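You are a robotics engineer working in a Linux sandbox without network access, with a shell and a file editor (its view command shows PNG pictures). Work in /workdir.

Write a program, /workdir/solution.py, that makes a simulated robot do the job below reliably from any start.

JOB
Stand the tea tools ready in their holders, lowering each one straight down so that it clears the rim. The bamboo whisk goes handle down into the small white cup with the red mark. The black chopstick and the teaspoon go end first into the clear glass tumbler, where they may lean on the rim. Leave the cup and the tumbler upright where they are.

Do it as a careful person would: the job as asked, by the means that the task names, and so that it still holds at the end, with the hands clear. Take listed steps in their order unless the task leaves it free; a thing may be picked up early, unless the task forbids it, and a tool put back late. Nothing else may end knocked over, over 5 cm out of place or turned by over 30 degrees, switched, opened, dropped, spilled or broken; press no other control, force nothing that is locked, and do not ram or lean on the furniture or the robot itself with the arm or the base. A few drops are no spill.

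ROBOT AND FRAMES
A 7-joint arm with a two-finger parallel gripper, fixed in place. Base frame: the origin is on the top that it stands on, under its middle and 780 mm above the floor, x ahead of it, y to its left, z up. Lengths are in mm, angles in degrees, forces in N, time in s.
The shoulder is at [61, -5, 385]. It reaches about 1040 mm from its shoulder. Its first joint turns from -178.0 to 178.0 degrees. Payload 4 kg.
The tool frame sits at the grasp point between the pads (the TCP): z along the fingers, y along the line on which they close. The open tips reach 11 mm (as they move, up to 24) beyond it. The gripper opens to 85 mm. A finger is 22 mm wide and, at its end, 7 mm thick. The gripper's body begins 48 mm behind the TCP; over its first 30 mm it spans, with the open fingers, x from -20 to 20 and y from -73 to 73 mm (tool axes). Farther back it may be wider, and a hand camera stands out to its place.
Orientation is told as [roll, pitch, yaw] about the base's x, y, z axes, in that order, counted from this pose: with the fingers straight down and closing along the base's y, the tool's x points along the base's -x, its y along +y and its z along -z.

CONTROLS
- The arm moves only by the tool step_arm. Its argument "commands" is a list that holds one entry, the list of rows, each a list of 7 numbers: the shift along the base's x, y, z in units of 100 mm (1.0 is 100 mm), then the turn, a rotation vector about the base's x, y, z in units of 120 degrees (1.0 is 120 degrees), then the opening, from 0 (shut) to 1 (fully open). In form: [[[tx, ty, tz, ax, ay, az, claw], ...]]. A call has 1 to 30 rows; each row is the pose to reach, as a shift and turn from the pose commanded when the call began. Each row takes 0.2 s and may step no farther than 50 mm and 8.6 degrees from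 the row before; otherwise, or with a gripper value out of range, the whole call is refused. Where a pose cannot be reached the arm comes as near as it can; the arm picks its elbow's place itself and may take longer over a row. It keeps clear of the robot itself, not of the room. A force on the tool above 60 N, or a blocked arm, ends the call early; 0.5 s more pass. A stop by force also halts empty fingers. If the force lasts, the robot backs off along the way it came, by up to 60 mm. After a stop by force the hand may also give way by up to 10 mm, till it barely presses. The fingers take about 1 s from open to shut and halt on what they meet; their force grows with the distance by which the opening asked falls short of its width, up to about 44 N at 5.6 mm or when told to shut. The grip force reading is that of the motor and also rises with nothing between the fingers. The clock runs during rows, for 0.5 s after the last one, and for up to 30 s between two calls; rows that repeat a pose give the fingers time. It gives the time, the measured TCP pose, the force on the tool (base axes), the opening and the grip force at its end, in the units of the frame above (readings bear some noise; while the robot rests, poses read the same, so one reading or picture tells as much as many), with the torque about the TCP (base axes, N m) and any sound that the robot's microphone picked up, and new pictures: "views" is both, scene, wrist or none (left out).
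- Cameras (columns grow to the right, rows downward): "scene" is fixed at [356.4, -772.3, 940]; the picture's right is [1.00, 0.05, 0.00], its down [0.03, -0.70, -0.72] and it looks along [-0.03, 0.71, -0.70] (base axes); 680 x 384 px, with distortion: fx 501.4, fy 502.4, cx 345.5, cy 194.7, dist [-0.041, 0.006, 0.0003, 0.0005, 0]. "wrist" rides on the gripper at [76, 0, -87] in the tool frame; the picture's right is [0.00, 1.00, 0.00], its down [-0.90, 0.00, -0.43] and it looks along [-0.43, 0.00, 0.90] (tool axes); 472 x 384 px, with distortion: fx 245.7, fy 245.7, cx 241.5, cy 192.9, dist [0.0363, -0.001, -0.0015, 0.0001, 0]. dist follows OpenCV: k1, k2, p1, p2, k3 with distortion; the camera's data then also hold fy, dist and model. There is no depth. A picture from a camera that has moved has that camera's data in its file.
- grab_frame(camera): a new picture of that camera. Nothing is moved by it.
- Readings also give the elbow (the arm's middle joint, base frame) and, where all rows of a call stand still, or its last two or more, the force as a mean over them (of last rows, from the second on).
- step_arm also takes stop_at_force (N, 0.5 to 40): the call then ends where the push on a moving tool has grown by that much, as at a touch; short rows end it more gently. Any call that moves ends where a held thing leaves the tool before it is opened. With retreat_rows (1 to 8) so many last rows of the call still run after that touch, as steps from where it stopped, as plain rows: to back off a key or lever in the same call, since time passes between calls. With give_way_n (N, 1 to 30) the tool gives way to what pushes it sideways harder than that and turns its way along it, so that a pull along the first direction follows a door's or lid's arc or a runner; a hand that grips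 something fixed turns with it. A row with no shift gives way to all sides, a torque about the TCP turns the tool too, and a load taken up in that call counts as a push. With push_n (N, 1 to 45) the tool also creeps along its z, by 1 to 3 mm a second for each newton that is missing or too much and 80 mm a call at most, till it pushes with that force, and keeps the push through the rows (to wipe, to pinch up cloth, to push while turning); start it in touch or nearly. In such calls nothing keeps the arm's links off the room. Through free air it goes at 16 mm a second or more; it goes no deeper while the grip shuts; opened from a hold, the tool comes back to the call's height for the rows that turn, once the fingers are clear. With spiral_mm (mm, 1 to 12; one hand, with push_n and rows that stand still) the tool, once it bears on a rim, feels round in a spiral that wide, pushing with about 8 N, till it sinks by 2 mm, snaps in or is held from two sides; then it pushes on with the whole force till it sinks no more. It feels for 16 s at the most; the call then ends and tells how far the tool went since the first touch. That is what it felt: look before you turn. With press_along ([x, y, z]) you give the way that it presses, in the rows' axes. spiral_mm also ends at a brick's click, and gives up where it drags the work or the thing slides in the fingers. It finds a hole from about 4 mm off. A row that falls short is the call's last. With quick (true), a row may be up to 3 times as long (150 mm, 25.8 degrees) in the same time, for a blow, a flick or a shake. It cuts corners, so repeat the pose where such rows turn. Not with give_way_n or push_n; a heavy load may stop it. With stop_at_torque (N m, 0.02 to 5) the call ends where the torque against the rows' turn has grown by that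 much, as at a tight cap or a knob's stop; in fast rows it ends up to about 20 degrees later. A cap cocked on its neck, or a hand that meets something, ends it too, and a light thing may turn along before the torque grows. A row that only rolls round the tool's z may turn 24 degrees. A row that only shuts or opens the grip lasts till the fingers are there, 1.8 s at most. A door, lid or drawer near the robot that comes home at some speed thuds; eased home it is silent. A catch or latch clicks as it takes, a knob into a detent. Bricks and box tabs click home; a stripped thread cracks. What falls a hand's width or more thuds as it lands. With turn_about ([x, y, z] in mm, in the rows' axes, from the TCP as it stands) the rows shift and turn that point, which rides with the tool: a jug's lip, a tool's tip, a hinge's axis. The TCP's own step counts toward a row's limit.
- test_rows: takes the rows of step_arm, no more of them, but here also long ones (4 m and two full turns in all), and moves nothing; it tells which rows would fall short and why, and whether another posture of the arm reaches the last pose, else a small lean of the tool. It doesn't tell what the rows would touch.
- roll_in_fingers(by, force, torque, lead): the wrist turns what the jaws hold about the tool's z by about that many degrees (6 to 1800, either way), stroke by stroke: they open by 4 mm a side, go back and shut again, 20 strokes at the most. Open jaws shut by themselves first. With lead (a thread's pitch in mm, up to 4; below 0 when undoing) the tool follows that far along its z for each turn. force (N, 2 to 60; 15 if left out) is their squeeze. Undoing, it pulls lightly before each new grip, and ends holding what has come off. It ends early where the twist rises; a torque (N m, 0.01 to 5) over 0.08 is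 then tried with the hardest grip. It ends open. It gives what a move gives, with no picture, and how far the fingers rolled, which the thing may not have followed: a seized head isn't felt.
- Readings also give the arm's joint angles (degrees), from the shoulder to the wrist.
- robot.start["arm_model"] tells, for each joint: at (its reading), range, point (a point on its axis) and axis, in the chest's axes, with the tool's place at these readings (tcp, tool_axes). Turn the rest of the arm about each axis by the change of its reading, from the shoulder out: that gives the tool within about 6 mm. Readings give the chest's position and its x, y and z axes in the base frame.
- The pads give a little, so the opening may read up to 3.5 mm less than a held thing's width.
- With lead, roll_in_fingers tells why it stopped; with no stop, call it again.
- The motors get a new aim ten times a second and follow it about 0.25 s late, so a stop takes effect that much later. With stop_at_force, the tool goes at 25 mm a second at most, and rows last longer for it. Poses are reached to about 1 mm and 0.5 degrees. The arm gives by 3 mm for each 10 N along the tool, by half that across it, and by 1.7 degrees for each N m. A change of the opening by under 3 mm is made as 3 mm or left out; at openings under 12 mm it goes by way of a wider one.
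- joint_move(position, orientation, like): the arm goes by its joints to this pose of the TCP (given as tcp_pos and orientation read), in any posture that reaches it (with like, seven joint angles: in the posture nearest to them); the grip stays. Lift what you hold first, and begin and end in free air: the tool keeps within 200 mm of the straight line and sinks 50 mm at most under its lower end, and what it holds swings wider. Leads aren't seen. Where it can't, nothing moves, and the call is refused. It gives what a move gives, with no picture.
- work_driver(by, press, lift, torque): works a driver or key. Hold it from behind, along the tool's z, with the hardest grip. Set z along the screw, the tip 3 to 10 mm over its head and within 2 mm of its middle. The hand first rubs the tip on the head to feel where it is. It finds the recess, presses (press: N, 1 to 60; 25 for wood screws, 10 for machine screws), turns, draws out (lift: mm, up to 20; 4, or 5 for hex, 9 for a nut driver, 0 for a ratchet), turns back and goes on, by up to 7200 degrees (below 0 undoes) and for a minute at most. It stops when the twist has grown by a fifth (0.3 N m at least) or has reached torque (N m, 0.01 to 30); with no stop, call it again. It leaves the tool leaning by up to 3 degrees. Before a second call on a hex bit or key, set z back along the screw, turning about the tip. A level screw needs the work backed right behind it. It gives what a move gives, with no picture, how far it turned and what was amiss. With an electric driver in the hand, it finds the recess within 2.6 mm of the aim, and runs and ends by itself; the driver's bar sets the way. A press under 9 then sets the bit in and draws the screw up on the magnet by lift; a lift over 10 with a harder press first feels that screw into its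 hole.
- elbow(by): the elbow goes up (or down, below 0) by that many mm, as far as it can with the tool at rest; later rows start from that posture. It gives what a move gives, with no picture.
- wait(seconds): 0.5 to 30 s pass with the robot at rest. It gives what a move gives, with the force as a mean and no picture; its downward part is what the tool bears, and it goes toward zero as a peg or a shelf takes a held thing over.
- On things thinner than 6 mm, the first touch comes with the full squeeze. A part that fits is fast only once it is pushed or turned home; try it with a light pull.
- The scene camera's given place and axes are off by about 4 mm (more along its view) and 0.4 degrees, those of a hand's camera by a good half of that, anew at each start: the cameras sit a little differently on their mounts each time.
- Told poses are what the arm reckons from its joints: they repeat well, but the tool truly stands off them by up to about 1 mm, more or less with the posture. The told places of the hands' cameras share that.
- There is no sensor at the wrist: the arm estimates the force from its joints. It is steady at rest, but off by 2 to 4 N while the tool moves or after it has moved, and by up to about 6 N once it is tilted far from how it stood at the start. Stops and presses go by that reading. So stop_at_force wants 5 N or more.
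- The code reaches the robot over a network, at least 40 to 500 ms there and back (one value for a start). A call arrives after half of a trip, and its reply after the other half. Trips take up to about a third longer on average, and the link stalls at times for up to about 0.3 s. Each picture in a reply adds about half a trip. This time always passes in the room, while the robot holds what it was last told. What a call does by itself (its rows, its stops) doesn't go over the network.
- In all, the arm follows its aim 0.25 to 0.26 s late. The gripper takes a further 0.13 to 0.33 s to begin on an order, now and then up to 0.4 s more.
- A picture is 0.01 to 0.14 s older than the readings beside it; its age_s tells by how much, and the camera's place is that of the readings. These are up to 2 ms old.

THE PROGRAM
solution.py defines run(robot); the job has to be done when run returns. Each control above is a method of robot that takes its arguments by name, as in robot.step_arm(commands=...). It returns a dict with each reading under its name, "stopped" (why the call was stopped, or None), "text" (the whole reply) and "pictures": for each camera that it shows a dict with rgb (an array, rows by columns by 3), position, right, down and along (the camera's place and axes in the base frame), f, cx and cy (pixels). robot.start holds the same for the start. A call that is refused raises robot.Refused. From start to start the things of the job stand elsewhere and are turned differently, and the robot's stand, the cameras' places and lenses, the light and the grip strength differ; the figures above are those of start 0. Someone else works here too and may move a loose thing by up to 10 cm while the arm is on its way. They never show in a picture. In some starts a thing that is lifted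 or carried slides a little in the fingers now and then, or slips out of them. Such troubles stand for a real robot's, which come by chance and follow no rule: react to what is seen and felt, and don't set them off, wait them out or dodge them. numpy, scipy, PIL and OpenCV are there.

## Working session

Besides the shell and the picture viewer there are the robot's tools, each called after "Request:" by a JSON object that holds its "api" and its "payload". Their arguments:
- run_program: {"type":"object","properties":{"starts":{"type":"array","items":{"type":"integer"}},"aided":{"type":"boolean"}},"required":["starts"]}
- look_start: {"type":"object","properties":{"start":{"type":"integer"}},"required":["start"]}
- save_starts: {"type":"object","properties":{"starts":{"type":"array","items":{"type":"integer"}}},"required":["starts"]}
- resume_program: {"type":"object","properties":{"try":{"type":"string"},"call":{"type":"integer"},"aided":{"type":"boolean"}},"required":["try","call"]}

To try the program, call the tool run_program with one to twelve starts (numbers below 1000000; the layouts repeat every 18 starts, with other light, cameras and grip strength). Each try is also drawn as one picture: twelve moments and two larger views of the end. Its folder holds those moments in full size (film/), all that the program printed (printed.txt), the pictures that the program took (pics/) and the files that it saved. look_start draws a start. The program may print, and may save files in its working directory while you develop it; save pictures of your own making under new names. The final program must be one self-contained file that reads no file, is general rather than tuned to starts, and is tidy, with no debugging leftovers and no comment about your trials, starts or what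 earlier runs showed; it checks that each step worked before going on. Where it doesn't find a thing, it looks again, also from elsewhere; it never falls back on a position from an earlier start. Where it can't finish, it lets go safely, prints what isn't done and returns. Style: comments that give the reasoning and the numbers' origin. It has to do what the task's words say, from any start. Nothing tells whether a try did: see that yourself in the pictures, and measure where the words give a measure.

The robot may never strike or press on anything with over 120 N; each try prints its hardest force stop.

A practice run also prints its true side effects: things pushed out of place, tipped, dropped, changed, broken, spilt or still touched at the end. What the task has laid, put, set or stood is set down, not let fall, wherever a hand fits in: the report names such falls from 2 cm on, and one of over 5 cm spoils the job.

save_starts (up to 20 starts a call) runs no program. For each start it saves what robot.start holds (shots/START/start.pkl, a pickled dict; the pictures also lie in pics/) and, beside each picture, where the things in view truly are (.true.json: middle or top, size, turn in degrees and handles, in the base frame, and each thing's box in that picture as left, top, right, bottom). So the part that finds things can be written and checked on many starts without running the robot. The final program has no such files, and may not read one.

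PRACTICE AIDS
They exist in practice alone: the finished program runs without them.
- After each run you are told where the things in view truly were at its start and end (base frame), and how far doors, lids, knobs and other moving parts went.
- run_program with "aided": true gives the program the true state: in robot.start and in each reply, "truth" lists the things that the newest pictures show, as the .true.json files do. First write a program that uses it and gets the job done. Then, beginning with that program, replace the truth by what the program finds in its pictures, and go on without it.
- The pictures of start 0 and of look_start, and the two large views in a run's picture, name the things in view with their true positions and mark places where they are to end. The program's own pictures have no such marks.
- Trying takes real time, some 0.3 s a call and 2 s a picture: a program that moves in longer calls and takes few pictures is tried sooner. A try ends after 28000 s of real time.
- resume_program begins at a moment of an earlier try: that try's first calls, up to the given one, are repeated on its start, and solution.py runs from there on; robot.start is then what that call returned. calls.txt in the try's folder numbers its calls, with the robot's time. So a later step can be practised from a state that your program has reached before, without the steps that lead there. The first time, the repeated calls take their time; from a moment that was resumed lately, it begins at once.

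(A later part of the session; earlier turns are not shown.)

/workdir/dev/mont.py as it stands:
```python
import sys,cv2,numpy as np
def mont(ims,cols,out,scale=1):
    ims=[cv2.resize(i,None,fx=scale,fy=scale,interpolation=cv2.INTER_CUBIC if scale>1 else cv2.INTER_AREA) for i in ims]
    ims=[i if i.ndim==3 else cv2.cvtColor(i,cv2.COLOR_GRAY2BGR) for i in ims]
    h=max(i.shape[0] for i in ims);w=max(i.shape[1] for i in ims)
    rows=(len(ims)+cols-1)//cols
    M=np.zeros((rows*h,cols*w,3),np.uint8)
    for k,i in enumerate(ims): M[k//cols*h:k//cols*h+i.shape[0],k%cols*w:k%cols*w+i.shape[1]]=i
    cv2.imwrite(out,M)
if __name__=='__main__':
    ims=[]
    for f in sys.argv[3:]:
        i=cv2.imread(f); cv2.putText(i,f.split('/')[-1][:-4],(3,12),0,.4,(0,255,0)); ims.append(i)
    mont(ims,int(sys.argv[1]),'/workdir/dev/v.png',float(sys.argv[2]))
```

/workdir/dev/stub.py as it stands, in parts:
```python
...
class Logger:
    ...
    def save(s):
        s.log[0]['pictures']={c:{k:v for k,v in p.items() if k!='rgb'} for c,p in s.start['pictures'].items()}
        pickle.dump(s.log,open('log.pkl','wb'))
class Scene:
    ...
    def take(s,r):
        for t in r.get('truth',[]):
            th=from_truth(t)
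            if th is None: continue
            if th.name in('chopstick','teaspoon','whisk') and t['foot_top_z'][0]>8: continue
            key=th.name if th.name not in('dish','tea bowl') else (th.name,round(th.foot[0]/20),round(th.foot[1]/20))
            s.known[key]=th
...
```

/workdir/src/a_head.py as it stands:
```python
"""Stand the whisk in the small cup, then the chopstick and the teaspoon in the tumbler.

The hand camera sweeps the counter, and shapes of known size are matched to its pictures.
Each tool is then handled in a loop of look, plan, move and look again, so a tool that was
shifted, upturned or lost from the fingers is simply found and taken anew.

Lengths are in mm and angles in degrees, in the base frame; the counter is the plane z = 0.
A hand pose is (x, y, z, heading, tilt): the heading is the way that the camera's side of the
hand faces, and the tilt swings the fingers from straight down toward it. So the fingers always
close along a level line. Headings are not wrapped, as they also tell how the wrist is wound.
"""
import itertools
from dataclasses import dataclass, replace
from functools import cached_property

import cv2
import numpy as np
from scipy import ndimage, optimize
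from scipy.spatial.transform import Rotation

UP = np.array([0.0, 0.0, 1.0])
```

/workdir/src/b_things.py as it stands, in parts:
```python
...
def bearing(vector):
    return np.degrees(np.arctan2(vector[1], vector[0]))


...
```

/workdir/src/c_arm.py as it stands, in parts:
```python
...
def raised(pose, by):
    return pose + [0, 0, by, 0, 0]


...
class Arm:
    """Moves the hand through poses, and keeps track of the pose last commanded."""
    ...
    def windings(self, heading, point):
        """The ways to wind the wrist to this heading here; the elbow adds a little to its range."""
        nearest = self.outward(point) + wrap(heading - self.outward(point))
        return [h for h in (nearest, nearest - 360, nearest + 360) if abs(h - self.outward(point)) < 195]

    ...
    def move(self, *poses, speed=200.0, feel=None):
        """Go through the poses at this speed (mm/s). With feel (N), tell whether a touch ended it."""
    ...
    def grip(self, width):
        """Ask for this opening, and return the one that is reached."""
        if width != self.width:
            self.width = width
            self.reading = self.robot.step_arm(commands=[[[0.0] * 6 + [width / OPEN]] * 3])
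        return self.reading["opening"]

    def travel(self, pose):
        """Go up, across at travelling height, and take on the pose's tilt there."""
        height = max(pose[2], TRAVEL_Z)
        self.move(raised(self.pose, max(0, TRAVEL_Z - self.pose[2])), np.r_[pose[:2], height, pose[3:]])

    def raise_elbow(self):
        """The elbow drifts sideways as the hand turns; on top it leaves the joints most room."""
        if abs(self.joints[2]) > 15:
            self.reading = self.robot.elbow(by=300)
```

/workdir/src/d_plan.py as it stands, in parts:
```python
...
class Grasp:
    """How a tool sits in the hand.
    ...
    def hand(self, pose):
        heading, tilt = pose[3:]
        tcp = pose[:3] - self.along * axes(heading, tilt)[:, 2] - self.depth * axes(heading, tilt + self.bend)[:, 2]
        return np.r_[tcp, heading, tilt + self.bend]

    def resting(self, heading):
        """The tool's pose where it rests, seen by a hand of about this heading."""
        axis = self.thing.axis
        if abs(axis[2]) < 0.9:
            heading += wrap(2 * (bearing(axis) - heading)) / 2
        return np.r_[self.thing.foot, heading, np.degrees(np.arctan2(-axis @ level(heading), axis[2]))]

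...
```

```bash
cd /workdir && grep -v survey runs/005_start18/notes.txt | sed -e 's/\.0\b//g; s/, /,/g; s/  */ /g' | cut -c1-230
```

```text
36 look whisk 35 [517.2 35. 270. -44.2 0. ] [516.8,34.4,270.2] F [0.7,-0.5,-1.6] w 85.2 0.1 [[510,42,54],111,0,[0,108]]
39 look whisk 39.2 [515.6 50.3 270. 55.8 0. ] [515.3,49.4,270.7] F [0,-0.2,-0.9] w 85.2 0 [[510,42,54],111,0,[0,108]]
whisk plan False 95 0 [510. 42. 0. -0. 0.] 3.4
45 hover whisk 48.8 [510. 42. 198. -0. 0.] [510,41.2,198.2] F [1.6,0.5,-1.5] w 80.4 0 [[510,42,54],111,0,[0,108]]
48 close whisk 50.7 [510. 42. 143. -0. 0.] [510,41.6,143.2] F [1.4,0.6,-1.3] w 80.4 0 [[499,53,30],172,92,[-12,73]]
49 down 54.3 [510. 42. 98. -0. 0.] [510,42.3,98.4] F [0.7,1,-1] w 80.4 0 [[485,65,20],162,79,[-21,62]]
51 gripped whisk 56.3 [510. 42. 98. -0. 0.] [509.9,42.2,98.3] F [0.7,1,-1] w 53.2 0.2 [[485,65,20],162,79,[-21,62]]
55 lifted whisk 58.2 [510. 42. 128. -0. 0.] [510.5,42.3,128.7] F [0.8,-1.3,-1.5] w 53.2 0 [[485,65,20],162,79,[-21,62]]
place [485. 163. 5. -30. 0.]
59 above whisk 62.7 [485. 163. 163. -30. 0.] [484.8,162.6,163.1] F [-0.4,-0.4,-1.2] w 53.2 0.1 [[485,65,20],162,79,[-21,62]]
60 low 66.3 [485. 163. 111. -30. 0.] [485,163.1,111.2] F [1.4,0.1,0.3] w 53.2 0.1 [[485,65,20],162,79,[-21,62]]
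61 down 68.7 [485. 163. 103.5 -30. 0. ] [485.4,163.2,103.4] F [0.6,0.4,-0.8] w 53.2 0 [[485,65,20],162,79,[-21,62]]
62 open 70.6 [485. 163. 103.5 -30. 0. ] [485.5,163.2,103.3] F [0.5,0.4,-0.8] w 80.4 0.1 [[485,65,20],162,79,[-21,62]]
65 left 75 [485. 163. 280. -30. 0.] [484.9,163.4,280.5] F [2.1,0.6,-1.7] w 85.2 0.1 [[485,65,20],162,79,[-21,62]]
69 check whisk 77.4 [493.8 158.2 270. -28.7 0. ] [494.4,158.5,270.5] F [0.5,0.7,-0.8] w 85.2 0 [[485,65,20],162,79,[-21,62]]
72 check whisk 81.5 [488.2 172.5 270. 71.3 0. ] [488.1,172.7,270.4] F [1.1,-0.5,-1.7] w 85.2 0.1 [[485,65,20],162,79,[-21,62]]
76 look chopstick 87.1 [381.7 -0.4 270. -48. 0. ] [381.9,-0.2,270.4] F [1.3,-0.3,-1.2] w 85.2 0.1 [[375,7,4],-135,0,[0,7]]
79 look chopstick 91.2 [381.2 14.9 270. 52. 0. ] [381.4,14.7,270.6] F [0.2,0.6,-1.5] w 85.2 0 [[375,7,4],-135,0,[0,7]]
chopstick plan False 148 -70 [ 294. -74. 3. -135. 90.] 1.2
87 hover chopstick 103.8 [ 404.3 36.3 126.3 -135. 20. ] [404.5,36.5,126.9] F [-0.5,-0.2,-2.3] w 26 0 [[375,7,4],-135,0,[0,7]]
90 close chopstick 105.7 [ 404.3 36.3 71.3 -135. 20. ] [404.2,36.8,71.2] F [0.3,0.2,-2.1] w 26 0 [[375,7,4],-135,0,[0,7]]
92 touch True 111.2 [ 404.5 36.4 26.7 -135.2 20. ] [404.5,36.4,26.7] F [0.4,0.8,-1.9] w 26.4 0 stopped in row 9: the force on the tool changed by as much as was asked; the commanded pose now lies on the row's line,as far along as 
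94 up 112.3 [ 404.5 36.4 27.7 -135.2 20. ] [404.4,36.2,27.7] F [-0.3,-0.4,-2.8] w 26.4 0.1 [[375,7,4],-135,0,[0,7]]
96 gripped chopstick 114.5 [ 404.5 36.4 27.7 -135.2 20. ] [404.4,36.3,27.7] F [-0.4,-0.4,-2.9] w 5.6 40.9 [[375,7,4],-135,0,[0,7]]
100 lifted chopstick 116.4 [ 404.3 36.3 56.3 -135. 20. ] [404.5,36.8,56.9] F [-0.8,0.6,-2.3] w 5.6 41 [[375,7,32],-135,0,[29,36]]
place [ 368. -105. 12. -100. 29.]
104 above chopstick 123.4 [ 363.9 -127.8 270.5 -100. -70. ] [363.8,-127.9,270.6] F [1.4,-0.7,-1.6] w 5.6 40.6 [[368,-104,229],59,90,[114,344]]
105 low 128.7 [ 363.9 -127.8 176.5 -100. -70. ] [364.1,-127.4,176.4] F [2.1,-0.1,-1.2] w 5.6 41.5 [[368,-104,135],57,90,[20,250]]
106 down 131 [ 363.9 -127.8 169. -100. -70. ] [364.4,-127.5,169.1] F [2.4,0.1,-1.1] w 5.6 40.9 [[368,-104,128],56,90,[13,243]]
108 leaned 133.6 [ 377.7 -49.3 161.8 -100. -40.6] [377.6,-49.5,161.5] F [1.6,-0.6,-0.6] w 5.6 40.7 [[377,-49,114],-100,61,[12,216]]
109 open 135.3 [ 377.7 -49.3 161.8 -100. -40.6] [377.6,-49.6,161.4] F [1.6,-0.6,-0.6] w 26 0 [[377,-51,104],-100,50,[14,194]]
112 left 140 [ 370.9 -87.8 280. -100. -40.6] [371.2,-88.1,279.7] F [1.3,1.2,-1.2] w 85.2 0.1 [[377,-51,104],-100,50,[14,194]]
115 check chopstick 142.5 [ 374.1 -102.1 270. -65.8 0. ] [374.8,-102.1,269.6] F [1.1,0.1,-1.1] w 85.2 0 [[377,-51,104],-100,50,[14,194]]
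119 check chopstick 147.7 [378.3 -87.4 270. 34.2 0. ] [378.4,-87.4,270] F [1.1,0,-1.5] w 85.2 0.1 [[377,-51,104],-100,50,[14,194]]
122 look teaspoon 151.4 [549.1 -29.9 270. -52.1 0. ] [549.9,-29.5,269.7] F [0.6,0.2,-0.7] w 85.2 0 [[543,-22,7],-132,18,[-4,19],[[556,-8,7]]]
126 look teaspoon 156.9 [549.7 -14.6 270. 47.9 0. ] [550.1,-14.7,269.8] F [1.1,0,-0.5] w 85.2 0.1 [[543,-22,7],-132,18,[-4,19],[[556,-8,7]]]
teaspoon plan False 108 -80 [ 496. -74. 7. -132. 90.] 13.3
134 hover teaspoon 181.5 [ 570.6 8.7 125.5 -132. 10. ] [570.7,8.2,124.7] F [0.4,0.1,-1.7] w 25.7 0.1 [[543,-22,7],-132,18,[-4,19],[[556,-8,7]]]
137 close teaspoon 183.4 [ 570.6 8.7 70.5 -132. 10. ] [571,8.7,70.7] F [1.2,-0.5,-1.8] w 25.7 0 [[543,-22,7],-132,18,[-4,19],[[556,-8,7]]]
139 touch True 188.7 [ 570.7 8.4 26.2 -131.7 10.1] [570.7,8.4,26.2] F [-1.2,-0.2,-1.2] w 25.7 0.1 stopped in row 7: the force on the tool changed by as much as was asked; the commanded pose now lies on the row's line,as far along 
141 up 189.8 [ 570.7 8.4 27.2 -131.7 10.1] [570.6,8,27.3] F [-0.1,0.6,-1.9] w 25.7 0.1 [[543,-22,7],-132,18,[-4,19],[[556,-8,7]]]
143 gripped teaspoon 191.9 [ 570.7 8.4 27.2 -131.7 10.1] [572.7,8.6,32.1] F [-0.4,0,5.8] w 2 36.7 [[545,-23,10],-123,58,[-9,28],[[556,-7,9]]]
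145 setback the move ended early (stopped in row 3: the held thing left the tool; the commanded pose is now the measured one) 193.7 [ 570.6 8.4 53.5 -132.2 9.9] [570.6,8.4,53.5] F [0.3,-1.4,-2.4] w 0 34.7 stopped in row 3: the hel
152 look teaspoon 205.5 [551.1 -30.9 270. -52.2 0. ] [551,-31,269.9] F [0.9,0.8,-1.7] w 85.2 0 [[551,-26,7],-119,18,[-4,19],[[560,-9,7]]]
155 look teaspoon 209.6 [551.7 -15.6 270. 47.8 0. ] [552.1,-16,270.1] F [2.8,-1,-0.4] w 85.2 0.1 [[551,-26,7],-119,18,[-4,19],[[560,-9,7]]]
teaspoon plan False 108 -80 [ 517. -87. 7. -119. 90.] 12.2
163 hover teaspoon 232.5 [ 571. 10.1 125.5 -119. 10. ] [571.1,9.8,125.4] F [0,0.2,-0.8] w 26 0 [[551,-26,7],-119,18,[-4,19],[[560,-9,7]]]
166 close teaspoon 234.4 [ 571. 10.1 70.5 -119. 10. ] [570.5,10.1,70.3] F [1.1,-0.5,-2.8] w 26 0 [[551,-26,7],-119,18,[-4,19],[[560,-9,7]]]
168 touch True 239.8 [ 570.8 10.1 26. -119. 10. ] [570.8,10.1,26] F [2,-0.9,-1] w 26 0 stopped in row 9: the force on the tool changed by as much as was asked; the commanded pose now lies on the row's line,as far along as the tool
170 up 241 [ 570.8 10.1 27. -119. 10. ] [570.7,10.1,27.2] F [1.6,-1,-2.7] w 26 0 [[551,-26,7],-119,18,[-4,19],[[560,-9,7]]]
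172 gripped teaspoon 242.9 [ 570.8 10.1 27. -119. 10. ] [572.6,10.6,31.8] F [-0.9,0,6.5] w 2.4 36.6 [[553,-26,10],-111,60,[-9,29],[[560,-8,9]]]
174 setback the move ended early (stopped in row 3: the held thing left the tool; the commanded pose is now the measured one) 244.7 [ 570.8 10.2 55. -119. 9.9] [570.8,10.2,55] F [0.4,-0.5,-2.7] w 0 34.6 stopped in row 3: the held 
182 look teaspoon 255.2 [559.1 -33.9 270. -52.5 0. ] [559.6,-33.4,269.9] F [1.3,0.7,-2.6] w 85.2 0 [[545,-27,7],-105,13,[-3,18],[[550,-8,7]]]
185 look teaspoon 259.4 [559.8 -18.6 270. 47.5 0. ] [559.7,-18.2,269.7] F [1,0.1,-1.1] w 85.2 0 [[545,-27,7],-105,13,[-3,18],[[550,-8,7]]]
teaspoon plan False 108 -70 [ 527. -95. 7. -105. 90.] 12.4
193 hover teaspoon 282.6 [ 556.7 16.5 126.3 -105. 20. ] [556.3,16.5,126] F [0.9,-0.5,-2.1] w 26 0 [[545,-27,7],-105,13,[-3,18],[[550,-8,7]]]
196 close teaspoon 284.5 [ 556.7 16.5 71.3 -105. 20. ] [557.1,16.2,70.5] F [0.7,-1.3,-1.6] w 26.4 0.1 [[545,-27,7],-105,13,[-3,18],[[550,-8,7]]]
198 touch True 289.8 [ 556.1 16.8 26.9 -104.8 20.1] [556.1,16.8,26.9] F [1.2,-0.8,-1.1] w 26 0 stopped in row 8: the force on the tool changed by as much as was asked; the commanded pose now lies on the row's line,as far along as 
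200 up 291 [ 556.1 16.8 27.9 -104.8 20.1] [556.2,16.7,27.9] F [0.4,-0.2,-2.2] w 26.4 0 [[545,-27,7],-105,13,[-3,18],[[550,-8,7]]]
202 gripped teaspoon 293.1 [ 556.1 16.8 27.9 -104.8 20.1] [558,17.3,31.2] F [0.8,-0.8,4] w 2.4 37.5 [[543,-25,10],-115,88,[-10,31],[[551,-8,9]]]
206 lifted teaspoon 295 [ 556.7 16.5 56.3 -105. 20. ] [556.9,16.4,56.4] F [1.8,0.1,-3.2] w 2.4 37.1 [[541,-26,35],-116,88,[15,56],[[549,-9,34]]]
place [ 370. -93. 12. -100. 0.]
210 above teaspoon 301.2 [ 366.6 -112. 229. -100. -70. ] [366.5,-112.5,229.1] F [2.6,-0.4,0.2] w 2.4 36.5 [[367,-92,184],-165,100,[113,255],[[370,-91,204]]]
211 low 306.5 [ 366.6 -112. 135. -100. -70. ] [367.1,-111.8,134.5] F [2.8,0.3,-1] w 2.4 36.6 [[367,-91,90],-165,100,[19,161],[[371,-90,109]]]
212 down 308.8 [ 366.6 -112. 127.5 -100. -70. ] [367,-112.2,127.4] F [3,-1.5,-1.4] w 2.4 37 [[367,-91,83],-165,100,[12,154],[[370,-90,102]]]
213 open 310.7 [ 366.6 -112. 127.5 -100. -70. ] [367,-112.1,127.3] F [3.1,-1.4,-1.5] w 26 0.1 [[367,-92,81],-167,101,[10,152],[[371,-91,100]]]
216 left 316.4 [ 356.9 -167.5 280. -100. -70. ] [357.5,-167.9,279.6] F [3,0.1,-1.3] w 85.2 0 [[367,-92,81],-167,101,[10,152],[[371,-91,100]]]
219 check teaspoon 319.6 [ 374.1 -102.1 270. -65.8 0. ] [374.8,-102.7,270] F [0.3,-0.1,-0.8] w 85.2 0 [[367,-92,81],-167,101,[10,152],[[371,-91,100]]]
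222 check teaspoon 323.7 [378.3 -87.4 270. 34.2 0. ] [379.2,-88.2,269.7] F [0.5,0.2,-1] w 85.2 0 [[367,-92,81],-167,101,[10,152],[[371,-91,100]]]
```

View /workdir/runs/005_start18/film.png

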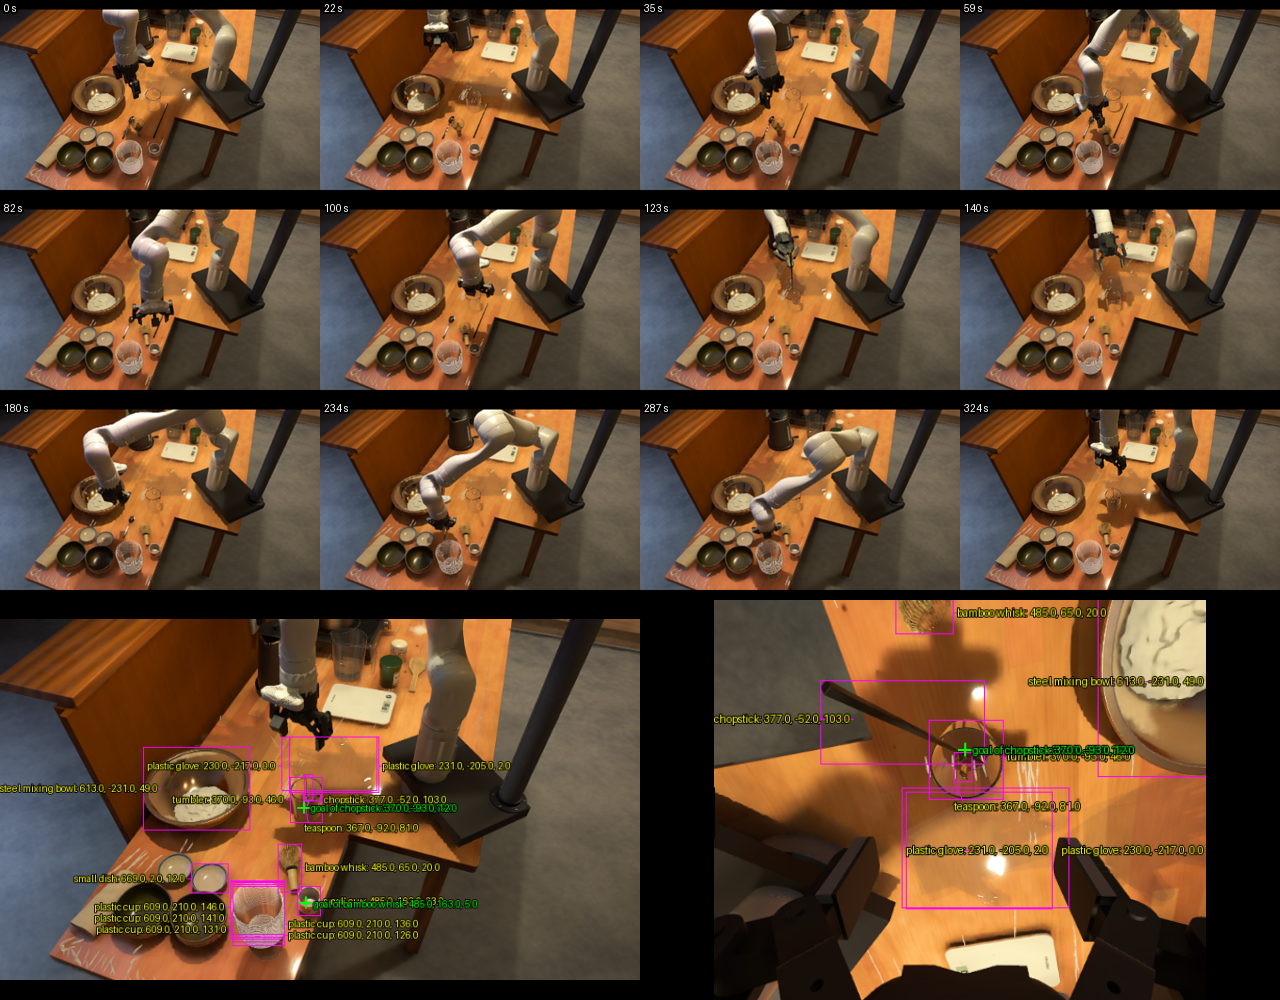

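```bash
cd /workdir && P=runs/005_start18/pics; python3 dev/mont.py 3 1 $P/045_wrist.png $P/048_wrist.png $P/072_wrist.png $P/096_wrist.png $P/104_wrist.png $P/137_wrist.png $P/143_wrist.png $P/206_wrist.png $P/210_wrist.png
```

```text
[ WARN:0@0.013] global loadsave.cpp:275 findDecoder imread_('runs/005_start18/pics/048_wrist.png'): can't open/read file: check file path/integrity
[ WARN:0@0.013] global loadsave.cpp:275 findDecoder imread_('runs/005_start18/pics/072_wrist.png'): can't open/read file: check file path/integrity
[ WARN:0@0.013] global loadsave.cpp:275 findDecoder imread_('runs/005_start18/pics/096_wrist.png'): can't open/read file: check file path/integrity
[ WARN:0@0.013] global loadsave.cpp:275 findDecoder imread_('runs/005_start18/pics/104_wrist.png'): can't open/read file: check file path/integrity
[ WARN:0@0.013] global loadsave.cpp:275 findDecoder imread_('runs/005_start18/pics/137_wrist.png'): can't open/read file: check file path/integrity
[ WARN:0@0.019] global loadsave.cpp:275 findDecoder imread_('runs/005_start18/pics/206_wrist.png'): can't open/read file: check file path/integrity
[ WARN:0@0.019] global loadsave.cpp:275 findDecoder imread_('runs/005_start18/pics/210_wrist.png'): can't open/read file: check file path/integrity
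Traceback (most recent call last):
  File "/workdir/dev/mont.py", line 14, in <module>
    mont(ims,int(sys.argv[1]),'/workdir/dev/v.png',float(sys.argv[2]))
    ~~~~^^^^^^^^^^^^^^^^^^^^^^^^^^^^^^^^^^^^^^^^^^^^^^^^^^^^^^^^^^^^^^
  File "/workdir/dev/mont.py", line 3, in mont
    ims=[cv2.resize(i,None,fx=scale,fy=scale,interpolation=cv2.INTER_CUBIC if scale>1 else cv2.INTER_AREA) for i in ims]
         ~~~~~~~~~~^^^^^^^^^^^^^^^^^^^^^^^^^^^^^^^^^^^^^^^^^^^^^^^^^^^^^^^^^^^^^^^^^^^^^^^^^^^^^^^^^^^^^^^
cv2.error: OpenCV(4.12.0) /io/opencv/modules/imgproc/src/resize.cpp:4208: error: (-215:Assertion failed) !ssize.empty() in function 'resize'
```

View /workdir/dev/v.png

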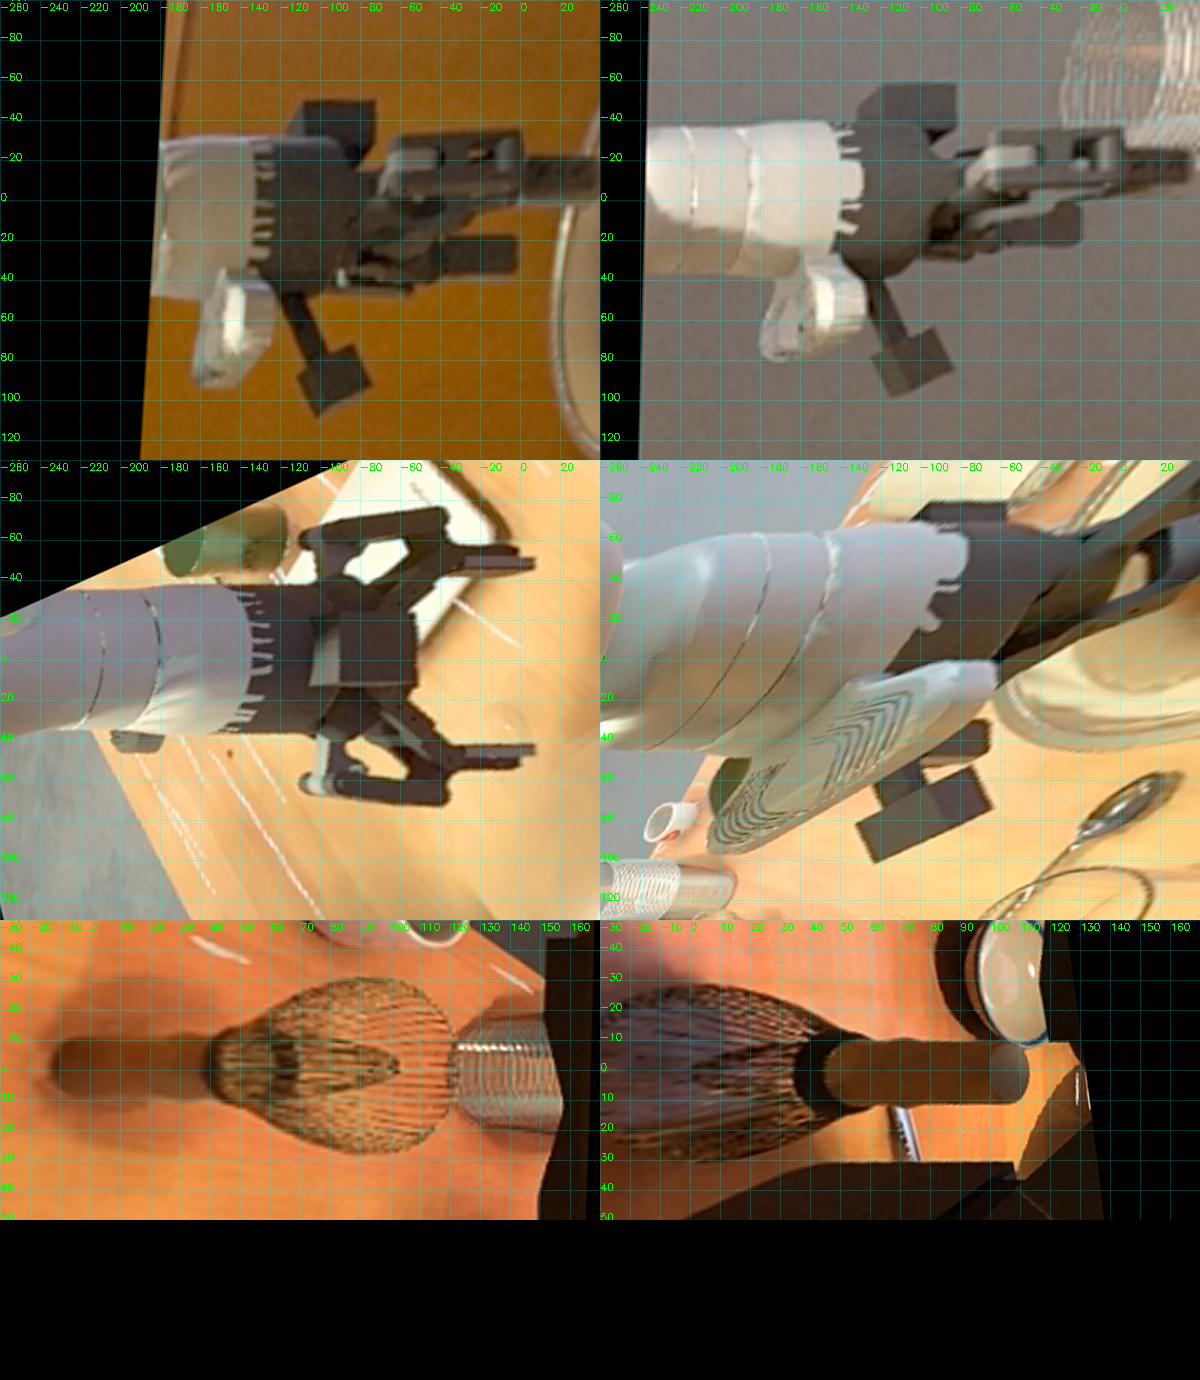

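```bash
cd /workdir && ls runs/005_start18/pics/*.png | xargs -n1 basename | tr '\n' ' '; df -h . | tail -1; grep -n grab runs/005_start18/calls.txt | cut -d: -f1 | tr '\n' ' '; python3 - <<'E'
import pickle
L=pickle.load(open('/workdir/runs/005_start18/log.pkl','rb'))
last=None
for i,r in enumerate(L[:125]):
    t=[t for t in r['truth'] if t['name']=='teaspoon']
    if t and t!=last: print(i,r['time'],t); last=t
print(L[92]['stopped'])
E
```

```text
000_scene.png 000_wrist.png 006_wrist.png 011_wrist.png 014_wrist.png 017_wrist.png 021_wrist.png 025_wrist.png 030_wrist.png 035_wrist.png 037_scene.png 042_wrist.png 045_wrist.png 053_wrist.png 056_wrist.png 060_wrist.png 063_wrist.png 064_scene.png 067_wrist.png 068_scene.png 080_wrist.png 084_wrist.png 089_wrist.png 092_wrist.png 102_wrist.png 106_wrist.png 113_wrist.png 116_wrist.png 117_scene.png 121_wrist.png 122_scene.png 135_wrist.png 140_wrist.png 143_wrist.png 148_wrist.png 158_wrist.png 161_wrist.png 168_wrist.png 178_wrist.png 181_wrist.png 190_wrist.png 194_wrist.png 200_wrist.png 211_wrist.png 214_wrist.png 223_wrist.png 226_wrist.png 233_wrist.png 236_wrist.png 237_scene.png 240_wrist.png 241_scene.png 251_wrist.png 254_wrist.png /dev/vda        252G  1.5G   80G   2% /
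5 9 12 15 18 22 26 30 32 36 39 45 48 51 54 55 58 59 69 72 76 79 87 90 96 99 100 103 104 115 119 122 126 134 137 143 152 155 163 166 172 182 185 193 196 202 205 206 209 210 219 222 0 0.0 [{'name': 'teaspoon', 'centre': [544.0, -21.0, 7.0], 'size': [140.0, 29.0, 14.0], 'yaw': -135.0, 'tilt': 0, 'foot_top_z': [0.0, 14.0], 'handles': [[558.0, -7.0, 7.0]]}]
48 50.7 [{'name': 'teaspoon', 'centre': [544.0, -23.0, 7.0], 'size': [140.0, 29.0, 14.0], 'yaw': -132.0, 'tilt': 8, 'foot_top_z': [-2.0, 16.0], 'handles': [[557.0, -9.0, 7.0]]}]
49 54.3 [{'name': 'teaspoon', 'centre': [543.0, -22.0, 7.0], 'size': [140.0, 29.0, 14.0], 'yaw': -132.0, 'tilt': 18, 'foot_top_z': [-4.0, 19.0], 'handles': [[556.0, -8.0, 7.0]]}]
stopped in row 9: the force on the tool changed by as much as was asked; the commanded pose now lies on the row's line, as far along as the tool got
```

```bash
cd /workdir && cat > dev/load.py <<'E'
import pickle,glob,cv2,sys,os,numpy as np
def load(run):
    d=glob.glob(f'/workdir/runs/{int(run):03d}_*')[0]
    L=pickle.load(open(d+'/log.pkl','rb'))
    for cam in('wrist','scene'):
        fs=sorted(glob.glob(f'{d}/pics/*_{cam}.png'),key=lambda f:int(os.path.basename(f).split('_')[0]))
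        es=[r for r in L if cam in r['pictures']]
        assert len(fs)>=len(es),(d,len(fs),len(es))
        for r,f in zip(es,fs[len(fs)-len(es):]): r['pictures'][cam]['file']=f
    for i,r in enumerate(L): r['i']=i
    return L
def pic(r,cam=None):
    cam=cam or list(r['pictures'])[0]
    p=dict(r['pictures'][cam]); p['rgb']=cv2.imread(p['file'])[:,:,::-1].copy(); return p
if __name__=='__main__':
    from mont import mont
    ims=[]
    for a in sys.argv[3:]:
        run,idx=a.split(':'); L=load(run)
        for i in idx.split(','):
            r=L[int(i)]; im=pic(r)['rgb'][:,:,::-1].copy(); cv2.putText(im,f"{run}:{i} {r['tag']}",(3,12),0,.4,(0,255,0)); ims.append(im)
    mont(ims,int(sys.argv[1]),'/workdir/dev/v.png',float(sys.argv[2]))
E
python3 dev/load.py 3 1 5:45,48,72,96,103,137,143,205,209
```

```text
(no output)
```

View /workdir/dev/v.png

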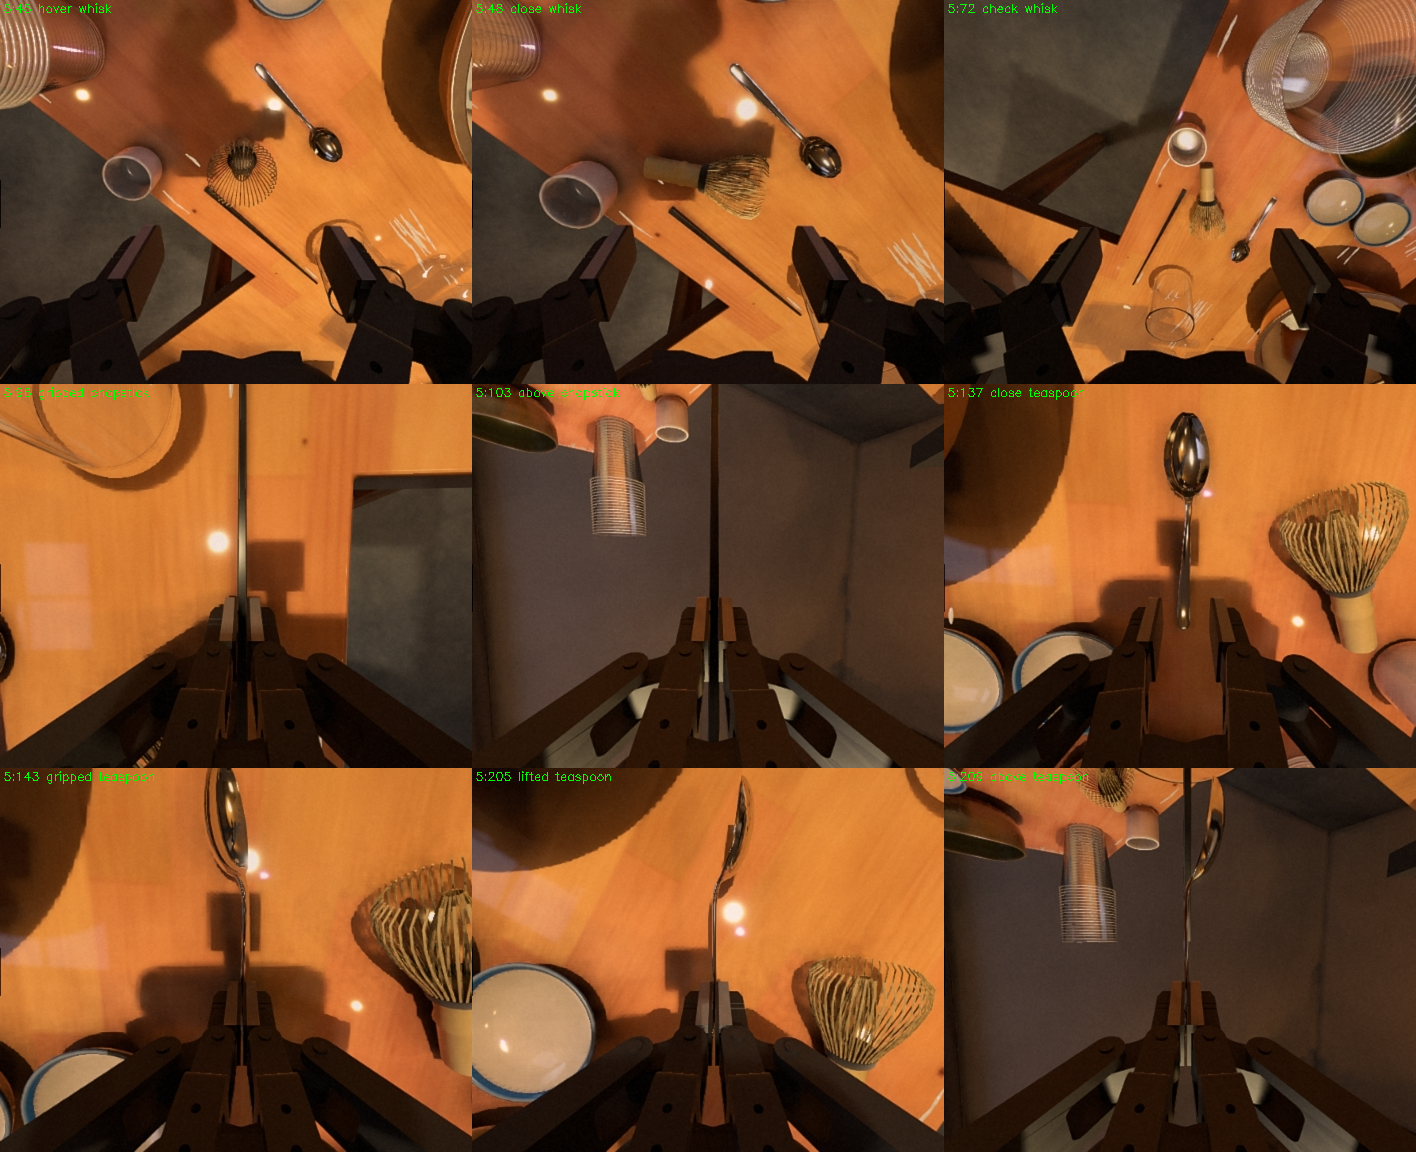

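```bash
cd /workdir && cat > dev/exp_spoon.py <<'E'
def run(robot):
    robot=Logger(robot)
    try: job(robot)
    finally: robot.save()
def job(robot):
    arm=Arm(robot); sc=Scene(); sc.take(robot.start)
    notes=open('notes.txt','w')
    def tr():
        t=[t for t in arm.reading['truth'] if t['name']=='teaspoon'][0]; return t['centre'],t['yaw'],t['tilt']
    arm.move(raised(arm.pose,60))
    first=True
    for along,tilt,w in ((90,30,0),(75,30,0),(105,30,0),(120,30,0),(120,30,6),(66,30,0),(90,10,0),(105,10,0),(75,10,0),(105,20,4),(90,20,3),(90,20,0),(82,20,0),(75,20,0),(66,20,0)):
        sc.take(arm.reading); tool=sc.known['teaspoon']
        lean=np.radians(tilt)
        g=Grasp(tool,along,24-(7-11*np.sin(lean))/np.cos(lean),tilt-90,26.)
        start=g.resting(arm.windings(bearing(-tool.axis),tool.middle)[0]); hand=g.hand(start)
        if first: arm.travel(hand); arm.raise_elbow(); first=False
        arm.grip(26); arm.move(raised(hand,30)); arm.move(raised(hand,4),speed=25,feel=8)
        t=arm.move(raised(hand,-3),speed=4,feel=5); dz=arm.pose[2]-hand[2]
        arm.move(raised(arm.pose,.5),speed=10); p=arm.pose.copy(); a=tr()
        o=arm.grip(w); b=tr(); f=arm.reading['gripper_force']
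        try:
            arm.move(raised(p,25),speed=60); c=tr(); arm.move(raised(p,1),speed=40)
        except Setback as e: c='lost'
        print(along,tilt,w,t,round(dz,1),a,'|',o,f,b,'|',c,file=notes,flush=True)
        arm.grip(26); arm.move(raised(p,30))
E
cat src/a_head.py src/b_things.py src/c_arm.py src/d_plan.py dev/stub.py dev/exp_spoon.py > solution.py
```

```text
(no output)
```

Request:
{"api": "run_program", "payload": {"starts": [12], "aided": true}}

```text
start 12: the program ran to its end; ended at 209 s after 214 calls; force stops 0; side effects: tumbler was pushed out of place; picture: runs/006_start12/film.png
truly, at the start (base frame, mm): bamboo whisk middle [518.0, 35.0, 54.0], turned 128.0 degrees; sake cup top [670.0, 247.0, 5.0], turned 121.0 degrees; teaspoon middle [473.0, -108.0, 7.0], turned -122.0 degrees; chopstick middle [320.0, 5.0, 4.0], turned -132.0 degrees; plastic cup middle [574.0, 175.0, 146.0], turned -135.0 degrees; plastic cup middle [574.0, 175.0, 141.0], turned -135.0 degrees; plastic cup middle [574.0, 175.0, 136.0], turned -135.0 degrees; plastic cup middle [574.0, 175.0, 131.0], turned -135.0 degrees; plastic cup middle [574.0, 175.0, 126.0], turned -135.0 degrees; plastic cup middle [574.0, 175.0, 121.0], turned -135.0 degrees; plastic cup middle [574.0, 175.0, 116.0], turned -135.0 degrees; plastic cup middle [574.0, 175.0, 111.0], turned -135.0 degrees; plastic cup middle [574.0, 175.0, 106.0], turned -135.0 degrees; plastic cup middle [574.0, 175.0, 101.0], turned -135.0 degrees; plastic cup middle [574.0, 175.0, 96.0], turned -135.0 degrees; plastic cup middle [574.0, 175.0, 92.0], turned -135.0 degrees
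truly, at the end (base frame, mm): sake cup top [670.0, 247.0, 5.0], turned 121.0 degrees; teaspoon middle [429.0, -139.0, 7.0], turned -121.0 degrees; tumbler top [363.0, -42.0, 12.0], turned 150.0 degrees; chopstick middle [320.0, 5.0, 4.0], turned -132.0 degrees; tumbler middle [363.0, -42.0, 46.0], turned 150.0 degrees; steel mixing bowl middle [578.0, -266.0, 49.0], turned -135.0 degrees; small dish middle [633.0, -33.0, 12.0], turned -65.0 degrees; plastic glove middle [196.0, -241.0, 2.0], its own corners [[163.0, -123.0, 0.0], [53.0, -215.0, 0.0], [122.0, -340.0, 16.0], [316.0, -269.0, 10.0]], 100% lying open; plastic glove middle [195.0, -252.0, 0.0], its own corners [[141.0, -126.0, 0.0], [49.0, -239.0, 0.0], [126.0, -366.0, 1.0], [329.0, -324.0, 0.0]], 100% lying open; small dish middle [698.0, -96.0, 12.0], turned -135.0 degrees; tea bowl middle [685.0, 69.0, 30.0], turned -135.0 degrees; plastic cup middle [574.0, 175.0, 121.0], turned -135.0 degrees; tea bowl middle [787.0, -3.0, 30.0], turned -135.0 degrees; rolled cloth middle [861.0, -82.0, 15.0], its own corners [[937.0, -57.0, 13.0], [806.0, -146.0, 11.0], [797.0, -123.0, 2.0], [925.0, -33.0, 2.0]], 14% lying open
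```

```bash
cd /workdir && cat runs/006*/notes.txt | sed -e 's/\.0\b//g; s/, /,/g; s/  */ /g'
```

```text
90 30 0 True -0.2 ([415,-145,7],-126,18) | 0 16 ([415,-145,7],-126,18) | ([415,-145,7],-126,18)
75 30 0 True 26.8 ([415,-145,7],-126,18) | 0 16.7 ([415,-145,7],-126,18) | ([415,-145,7],-126,18)
105 30 0 True 5.8 ([415,-145,7],-126,18) | 0 15.7 ([415,-145,7],-126,18) | ([415,-145,7],-126,18)
120 30 0 True -0.1 ([415,-145,7],-126,18) | 8.8 19.7 ([414,-144,7],-126,20) | ([410,-141,18],-127,93)
120 30 6 True -0.3 ([421,-150,7],-122,13) | 9.2 5 ([422,-151,7],-123,14) | lost
66 30 0 True -0.1 ([422,-149,7],-123,0) | 6.5 18.5 ([422,-149,7],-123,0) | lost
90 10 0 True -0.2 ([425,-143,7],-122,0) | 7.6 19.7 ([425,-143,7],-122,0) | lost
105 10 0 True -0.2 ([428,-140,7],-121,0) | 8.8 19.7 ([429,-140,7],-121,0) | ([428,-139,32],-121,0)
75 10 0 True -0 ([429,-139,7],-121,0) | 6.8 19.4 ([428,-139,7],-121,0) | ([428,-139,32],-121,3)
105 20 4 True -0.2 ([428,-140,7],-121,0) | 8.4 14.7 ([428,-140,7],-121,1) | ([428,-139,32],-121,1)
90 20 3 True -0.2 ([428,-139,7],-121,0) | 7.6 16.7 ([428,-139,7],-122,0) | ([428,-139,32],-122,0)
90 20 0 True -0.1 ([428,-139,7],-121,0) | 7.6 20 ([428,-139,7],-122,0) | ([428,-139,33],-122,0)
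82 20 0 True -0 ([428,-139,7],-121,0) | 7.2 19.9 ([428,-139,7],-121,1) | ([428,-139,32],-121,1)
75 20 0 True -0.2 ([428,-139,7],-121,0) | 6.8 18.9 ([428,-139,7],-121,2) | ([428,-139,32],-121,2)
66 20 0 True -0.1 ([428,-139,7],-121,0) | 6.5 18.3 ([428,-139,7],-121,0) | ([429,-139,32],-121,2)
```

```bash
cd /workdir && python3 - <<'E'
import pickle
L=pickle.load(open('/workdir/runs/006_start12/log.pkl','rb'))
for i,r in enumerate(L[:118]):
    if r['call']!='step_arm' or 14<i<55: continue
    t=[(t['centre'],t['yaw'],t['tilt'],t.get('handles',[[0,0,0]])[0][2]) for t in r['truth'] if t['name'] in('teaspoon','tumbler') and 'centre' in t]
    print(str((i,r['time'],r['tcp_pos'],r['contact_force'],r['opening'],t,(r['stopped'] or '')[8:36])).replace('.0,',',').replace(' ',''))
E
```

```text
(2,1.1,[490.6,121.9,291.4],[-0.4,1.9,-1.1],85.2,[([473,-108,7.0],-122,0,7.0)],'')
(4,5.7,[489.7,20.5,270.9],[-1.1,1.5,-0.7],85.2,[([473,-108,7.0],-122,0,7.0),([407,-36,46.0],-177,0,0)],'')
(6,10.2,[489.7,-82.1,250.0],[-1.4,0.7,-0.8],85.2,[([473,-108,7.0],-122,0,7.0),([407,-36,46.0],-177,0,0)],'')
(8,14.3,[489.6,-81.7,250.1],[-1.8,0.7,-1.4],25.6,[([473,-108,7.0],-122,0,7.0),([407,-36,46.0],-177,0,0)],'')
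(10,16.1,[489.4,-81.8,56.3],[-1.4,-1,-0.8],25.6,[([421,-141,7.0],-126,18,7.0),([407,-36,46.0],-177,0,0)],'')
(11,17.9,[489.1,-81.7,30.1],[-1.2,-0.6,0.1],25.6,[([415,-145,7.0],-126,18,7.0),([407,-36,46.0],-177,0,0)],'')
(12,20.4,[489.6,-81.6,26.1],[-1.4,-0.7,0.9],25.6,[([415,-145,7.0],-126,18,7.0),([407,-36,46.0],-177,0,0)],'inrow9:theforceonthet')
(14,21.4,[489.4,-81.6,26.1],[-1.6,-0.5,0.8],25.6,[([415,-145,7.0],-126,18,7.0),([407,-36,46.0],-177,0,0)],'')
(56,60.1,[450.8,-95.4,26.2],[-0.9,1.3,0.4],25.9,[([415,-145,7.0],-126,18,7.0),([366,-43,46.0],150,0,0)],'')
(57,61.9,[451,-95.2,26.7],[-0.9,0.9,1.8],8.8,[([414,-144,7.0],-126,20,7.0),([366,-43,46.0],150,0,0)],'')
(59,63.1,[450.8,-95.6,51.3],[-1.6,0.7,-1.7],2.4,[([410,-141,18.0],-127,93,20.0),([366,-43,46.0],150,0,0)],'')
(61,64.6,[451.3,-96.4,32.1],[-2.9,0,10.5],2.9,[([411,-143,10.0],-125,77,9.0),([366,-43,46.0],150,0,0)],'')
(62,67.2,[451.1,-96.1,32.5],[-2.5,1.4,-1.9],25.9,[([421,-150,7.0],-122,13,7.0),([366,-43,46.0],150,0,0)],'')
(64,68.1,[451,-95.3,57.1],[-1.4,1.4,-2.8],25.9,[([421,-150,7.0],-122,13,7.0),([366,-43,46.0],150,0,0)],'')
(66,69,[453.2,-97.6,56.0],[-2.4,1.7,-1.6],25.9,[([421,-150,7.0],-122,13,7.0),([366,-43,46.0],150,0,0)],'')
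(67,70.7,[453.2,-98.6,29.7],[-0.4,0.9,-0.8],25.9,[([421,-150,7.0],-122,13,7.0),([366,-43,46.0],150,0,0)],'')
(68,73.2,[453.7,-98.6,26.0],[-0.9,0.3,-0.4],25.9,[([421,-150,7.0],-122,13,7.0),([366,-43,46.0],150,0,0)],'inrow9:theforceonthet')
(70,74.1,[453.7,-98.6,26.0],[-1,0.4,-0.4],25.9,[([421,-150,7.0],-122,13,7.0),([366,-43,46.0],150,0,0)],'')
(71,75.7,[453.9,-98.6,26.4],[-0.6,0.2,0.2],9.2,[([422,-151,7.0],-123,14,7.0),([366,-43,46.0],150,0,0)],'')
(73,77,[453.4,-98.4,51.8],[-1.3,0,-1.9],6,[([422,-149,7.0],-123,0,7.0),([366,-43,46.0],150,0,0)],'inrow3:theheldthinglef')
(74,78.6,[453.4,-98.4,51.7],[-1.1,-0.2,-1.8],25.9,[([422,-149,7.0],-123,0,7.0),([366,-43,46.0],150,0,0)],'')
(76,79.5,[454,-98.5,56.8],[-1,0.6,-2.4],25.9,[([422,-149,7.0],-123,0,7.0),([366,-43,46.0],150,0,0)],'')
(78,80.5,[425.4,-143.3,56.7],[-0.3,1,-0.7],25.9,[([422,-149,7.0],-123,0,7.0),([366,-43,46.0],150,0,0)],'')
(79,82.3,[425.9,-143.1,29.9],[-1,0.6,-0.1],25.9,[([422,-149,7.0],-123,0,7.0),([366,-43,46.0],150,0,0)],'')
(80,84.8,[425.7,-143.3,26.2],[-1.2,-0.1,0.9],25.6,[([422,-149,7.0],-123,0,7.0),([366,-43,46.0],150,0,0)],'inrow9:theforceonthet')
(82,85.7,[425.8,-143.3,26.2],[-1.2,0.2,0.9],25.6,[([422,-149,7.0],-123,0,7.0),([366,-43,46.0],150,0,0)],'')
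(83,87.4,[425.9,-143.3,26.5],[-0.5,-0.8,0.9],6.5,[([422,-149,7.0],-123,0,7.0),([366,-43,46.0],150,0,0)],'')
(85,88.7,[425.5,-143,51.9],[-0.5,0.1,-1.6],2.4,[([425,-143,10.0],-122,3,10.0),([366,-43,46.0],150,0,0)],'')
(87,89.4,[425.5,-143.2,47.1],[-0.7,0.4,-0.1],0,[([425,-143,7.0],-122,0,7.0),([366,-43,46.0],150,0,0)],'inrow1:theheldthinglef')
(88,91.2,[425.5,-143.2,47.1],[-0.6,0.4,-0.1],25.9,[([425,-143,7.0],-122,0,7.0),([366,-43,46.0],150,0,0)],'')
(90,92.1,[426,-143.4,56.3],[-0.9,-0.5,-1.3],25.9,[([425,-143,7.0],-122,0,7.0),([366,-43,46.0],150,0,0)],'')
(92,93.3,[437.5,-123.1,55.2],[-1.2,1.3,-1.7],25.9,[([425,-143,7.0],-122,0,7.0),([366,-43,46.0],150,0,0)],'')
(93,95.1,[437.4,-123.3,29.1],[-1.3,0.7,-0.9],25.9,[([425,-143,7.0],-122,0,7.0),([366,-43,46.0],150,0,0)],'')
(94,97.1,[437.8,-123.7,25.3],[-0.7,0.6,1.3],25.9,[([425,-143,7.0],-122,0,7.0),([366,-43,46.0],150,0,0)],'inrow7:theforceonthet')
(96,98,[436.9,-123.4,25.7],[-0.2,0.2,-0.5],25.9,[([425,-143,7.0],-122,0,7.0),([365,-43,46.0],149,0,0)],'')
(97,99.8,[437.1,-123.3,25.8],[-1.1,1.5,0.1],7.6,[([425,-143,7.0],-122,0,7.0),([365,-43,46.0],149,0,0)],'')
(99,101.3,[436.7,-123.6,51.0],[-0.1,1.2,-0.9],0,[([428,-140,7.0],-121,0,7.0),([365,-43,46.0],149,0,0)],'inrow3:theheldthinglef')
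(100,103.1,[436.7,-123.5,50.9],[0,1.2,-0.8],25.9,[([428,-140,7.0],-121,0,7.0),([365,-43,46.0],149,0,0)],'')
(102,103.9,[438.3,-123.7,56.2],[0.6,1.1,-0.7],25.9,[([428,-140,7.0],-121,0,7.0),([365,-43,46.0],149,0,0)],'')
(104,104.8,[448.2,-107.5,55.6],[0,-1.2,-0.2],25.9,[([428,-140,7.0],-121,0,7.0),([365,-43,46.0],149,0,0)],'')
(105,106.6,[447.7,-107.2,29.5],[-1,-0.5,0.8],25.9,[([428,-140,7.0],-121,0,7.0),([365,-43,46.0],149,0,0)],'')
(106,109.3,[447.9,-107.9,25.3],[-0.4,-0.3,-0.2],25.9,[([428,-140,7.0],-121,0,7.0),([365,-43,46.0],149,0,0)],'inrow9:theforceonthet')
(108,110.1,[447.6,-108,25.8],[0.6,-0.7,-0.2],25.9,[([428,-140,7.0],-121,0,7.0),([365,-43,46.0],149,0,0)],'')
(109,111.9,[447.6,-107.3,25.8],[-1.1,0.6,-0.9],8.8,[([429,-140,7.0],-121,0,7.0),([364,-42,46.0],150,0,0)],'')
(111,113.2,[447.5,-107.1,50.7],[0,1.1,-2.7],8.8,[([428,-139,32.0],-121,0,32.0),([364,-42,46.0],150,0,0)],'')
(113,114.5,[447.3,-106.9,26.4],[-1.4,0.2,0.5],8.8,[([428,-139,8.0],-121,0,7.0),([364,-42,46.0],150,0,0)],'')
(114,116,[447.7,-107,26.8],[-0.7,-0.2,0.6],26.4,[([429,-139,7.0],-121,0,7.0),([364,-42,46.0],150,0,0)],'')
(116,116.9,[447.4,-106.9,56.2],[0.1,0.3,-1.5],26.4,[([429,-139,7.0],-121,0,7.0),([364,-42,46.0],150,0,0)],'')
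```

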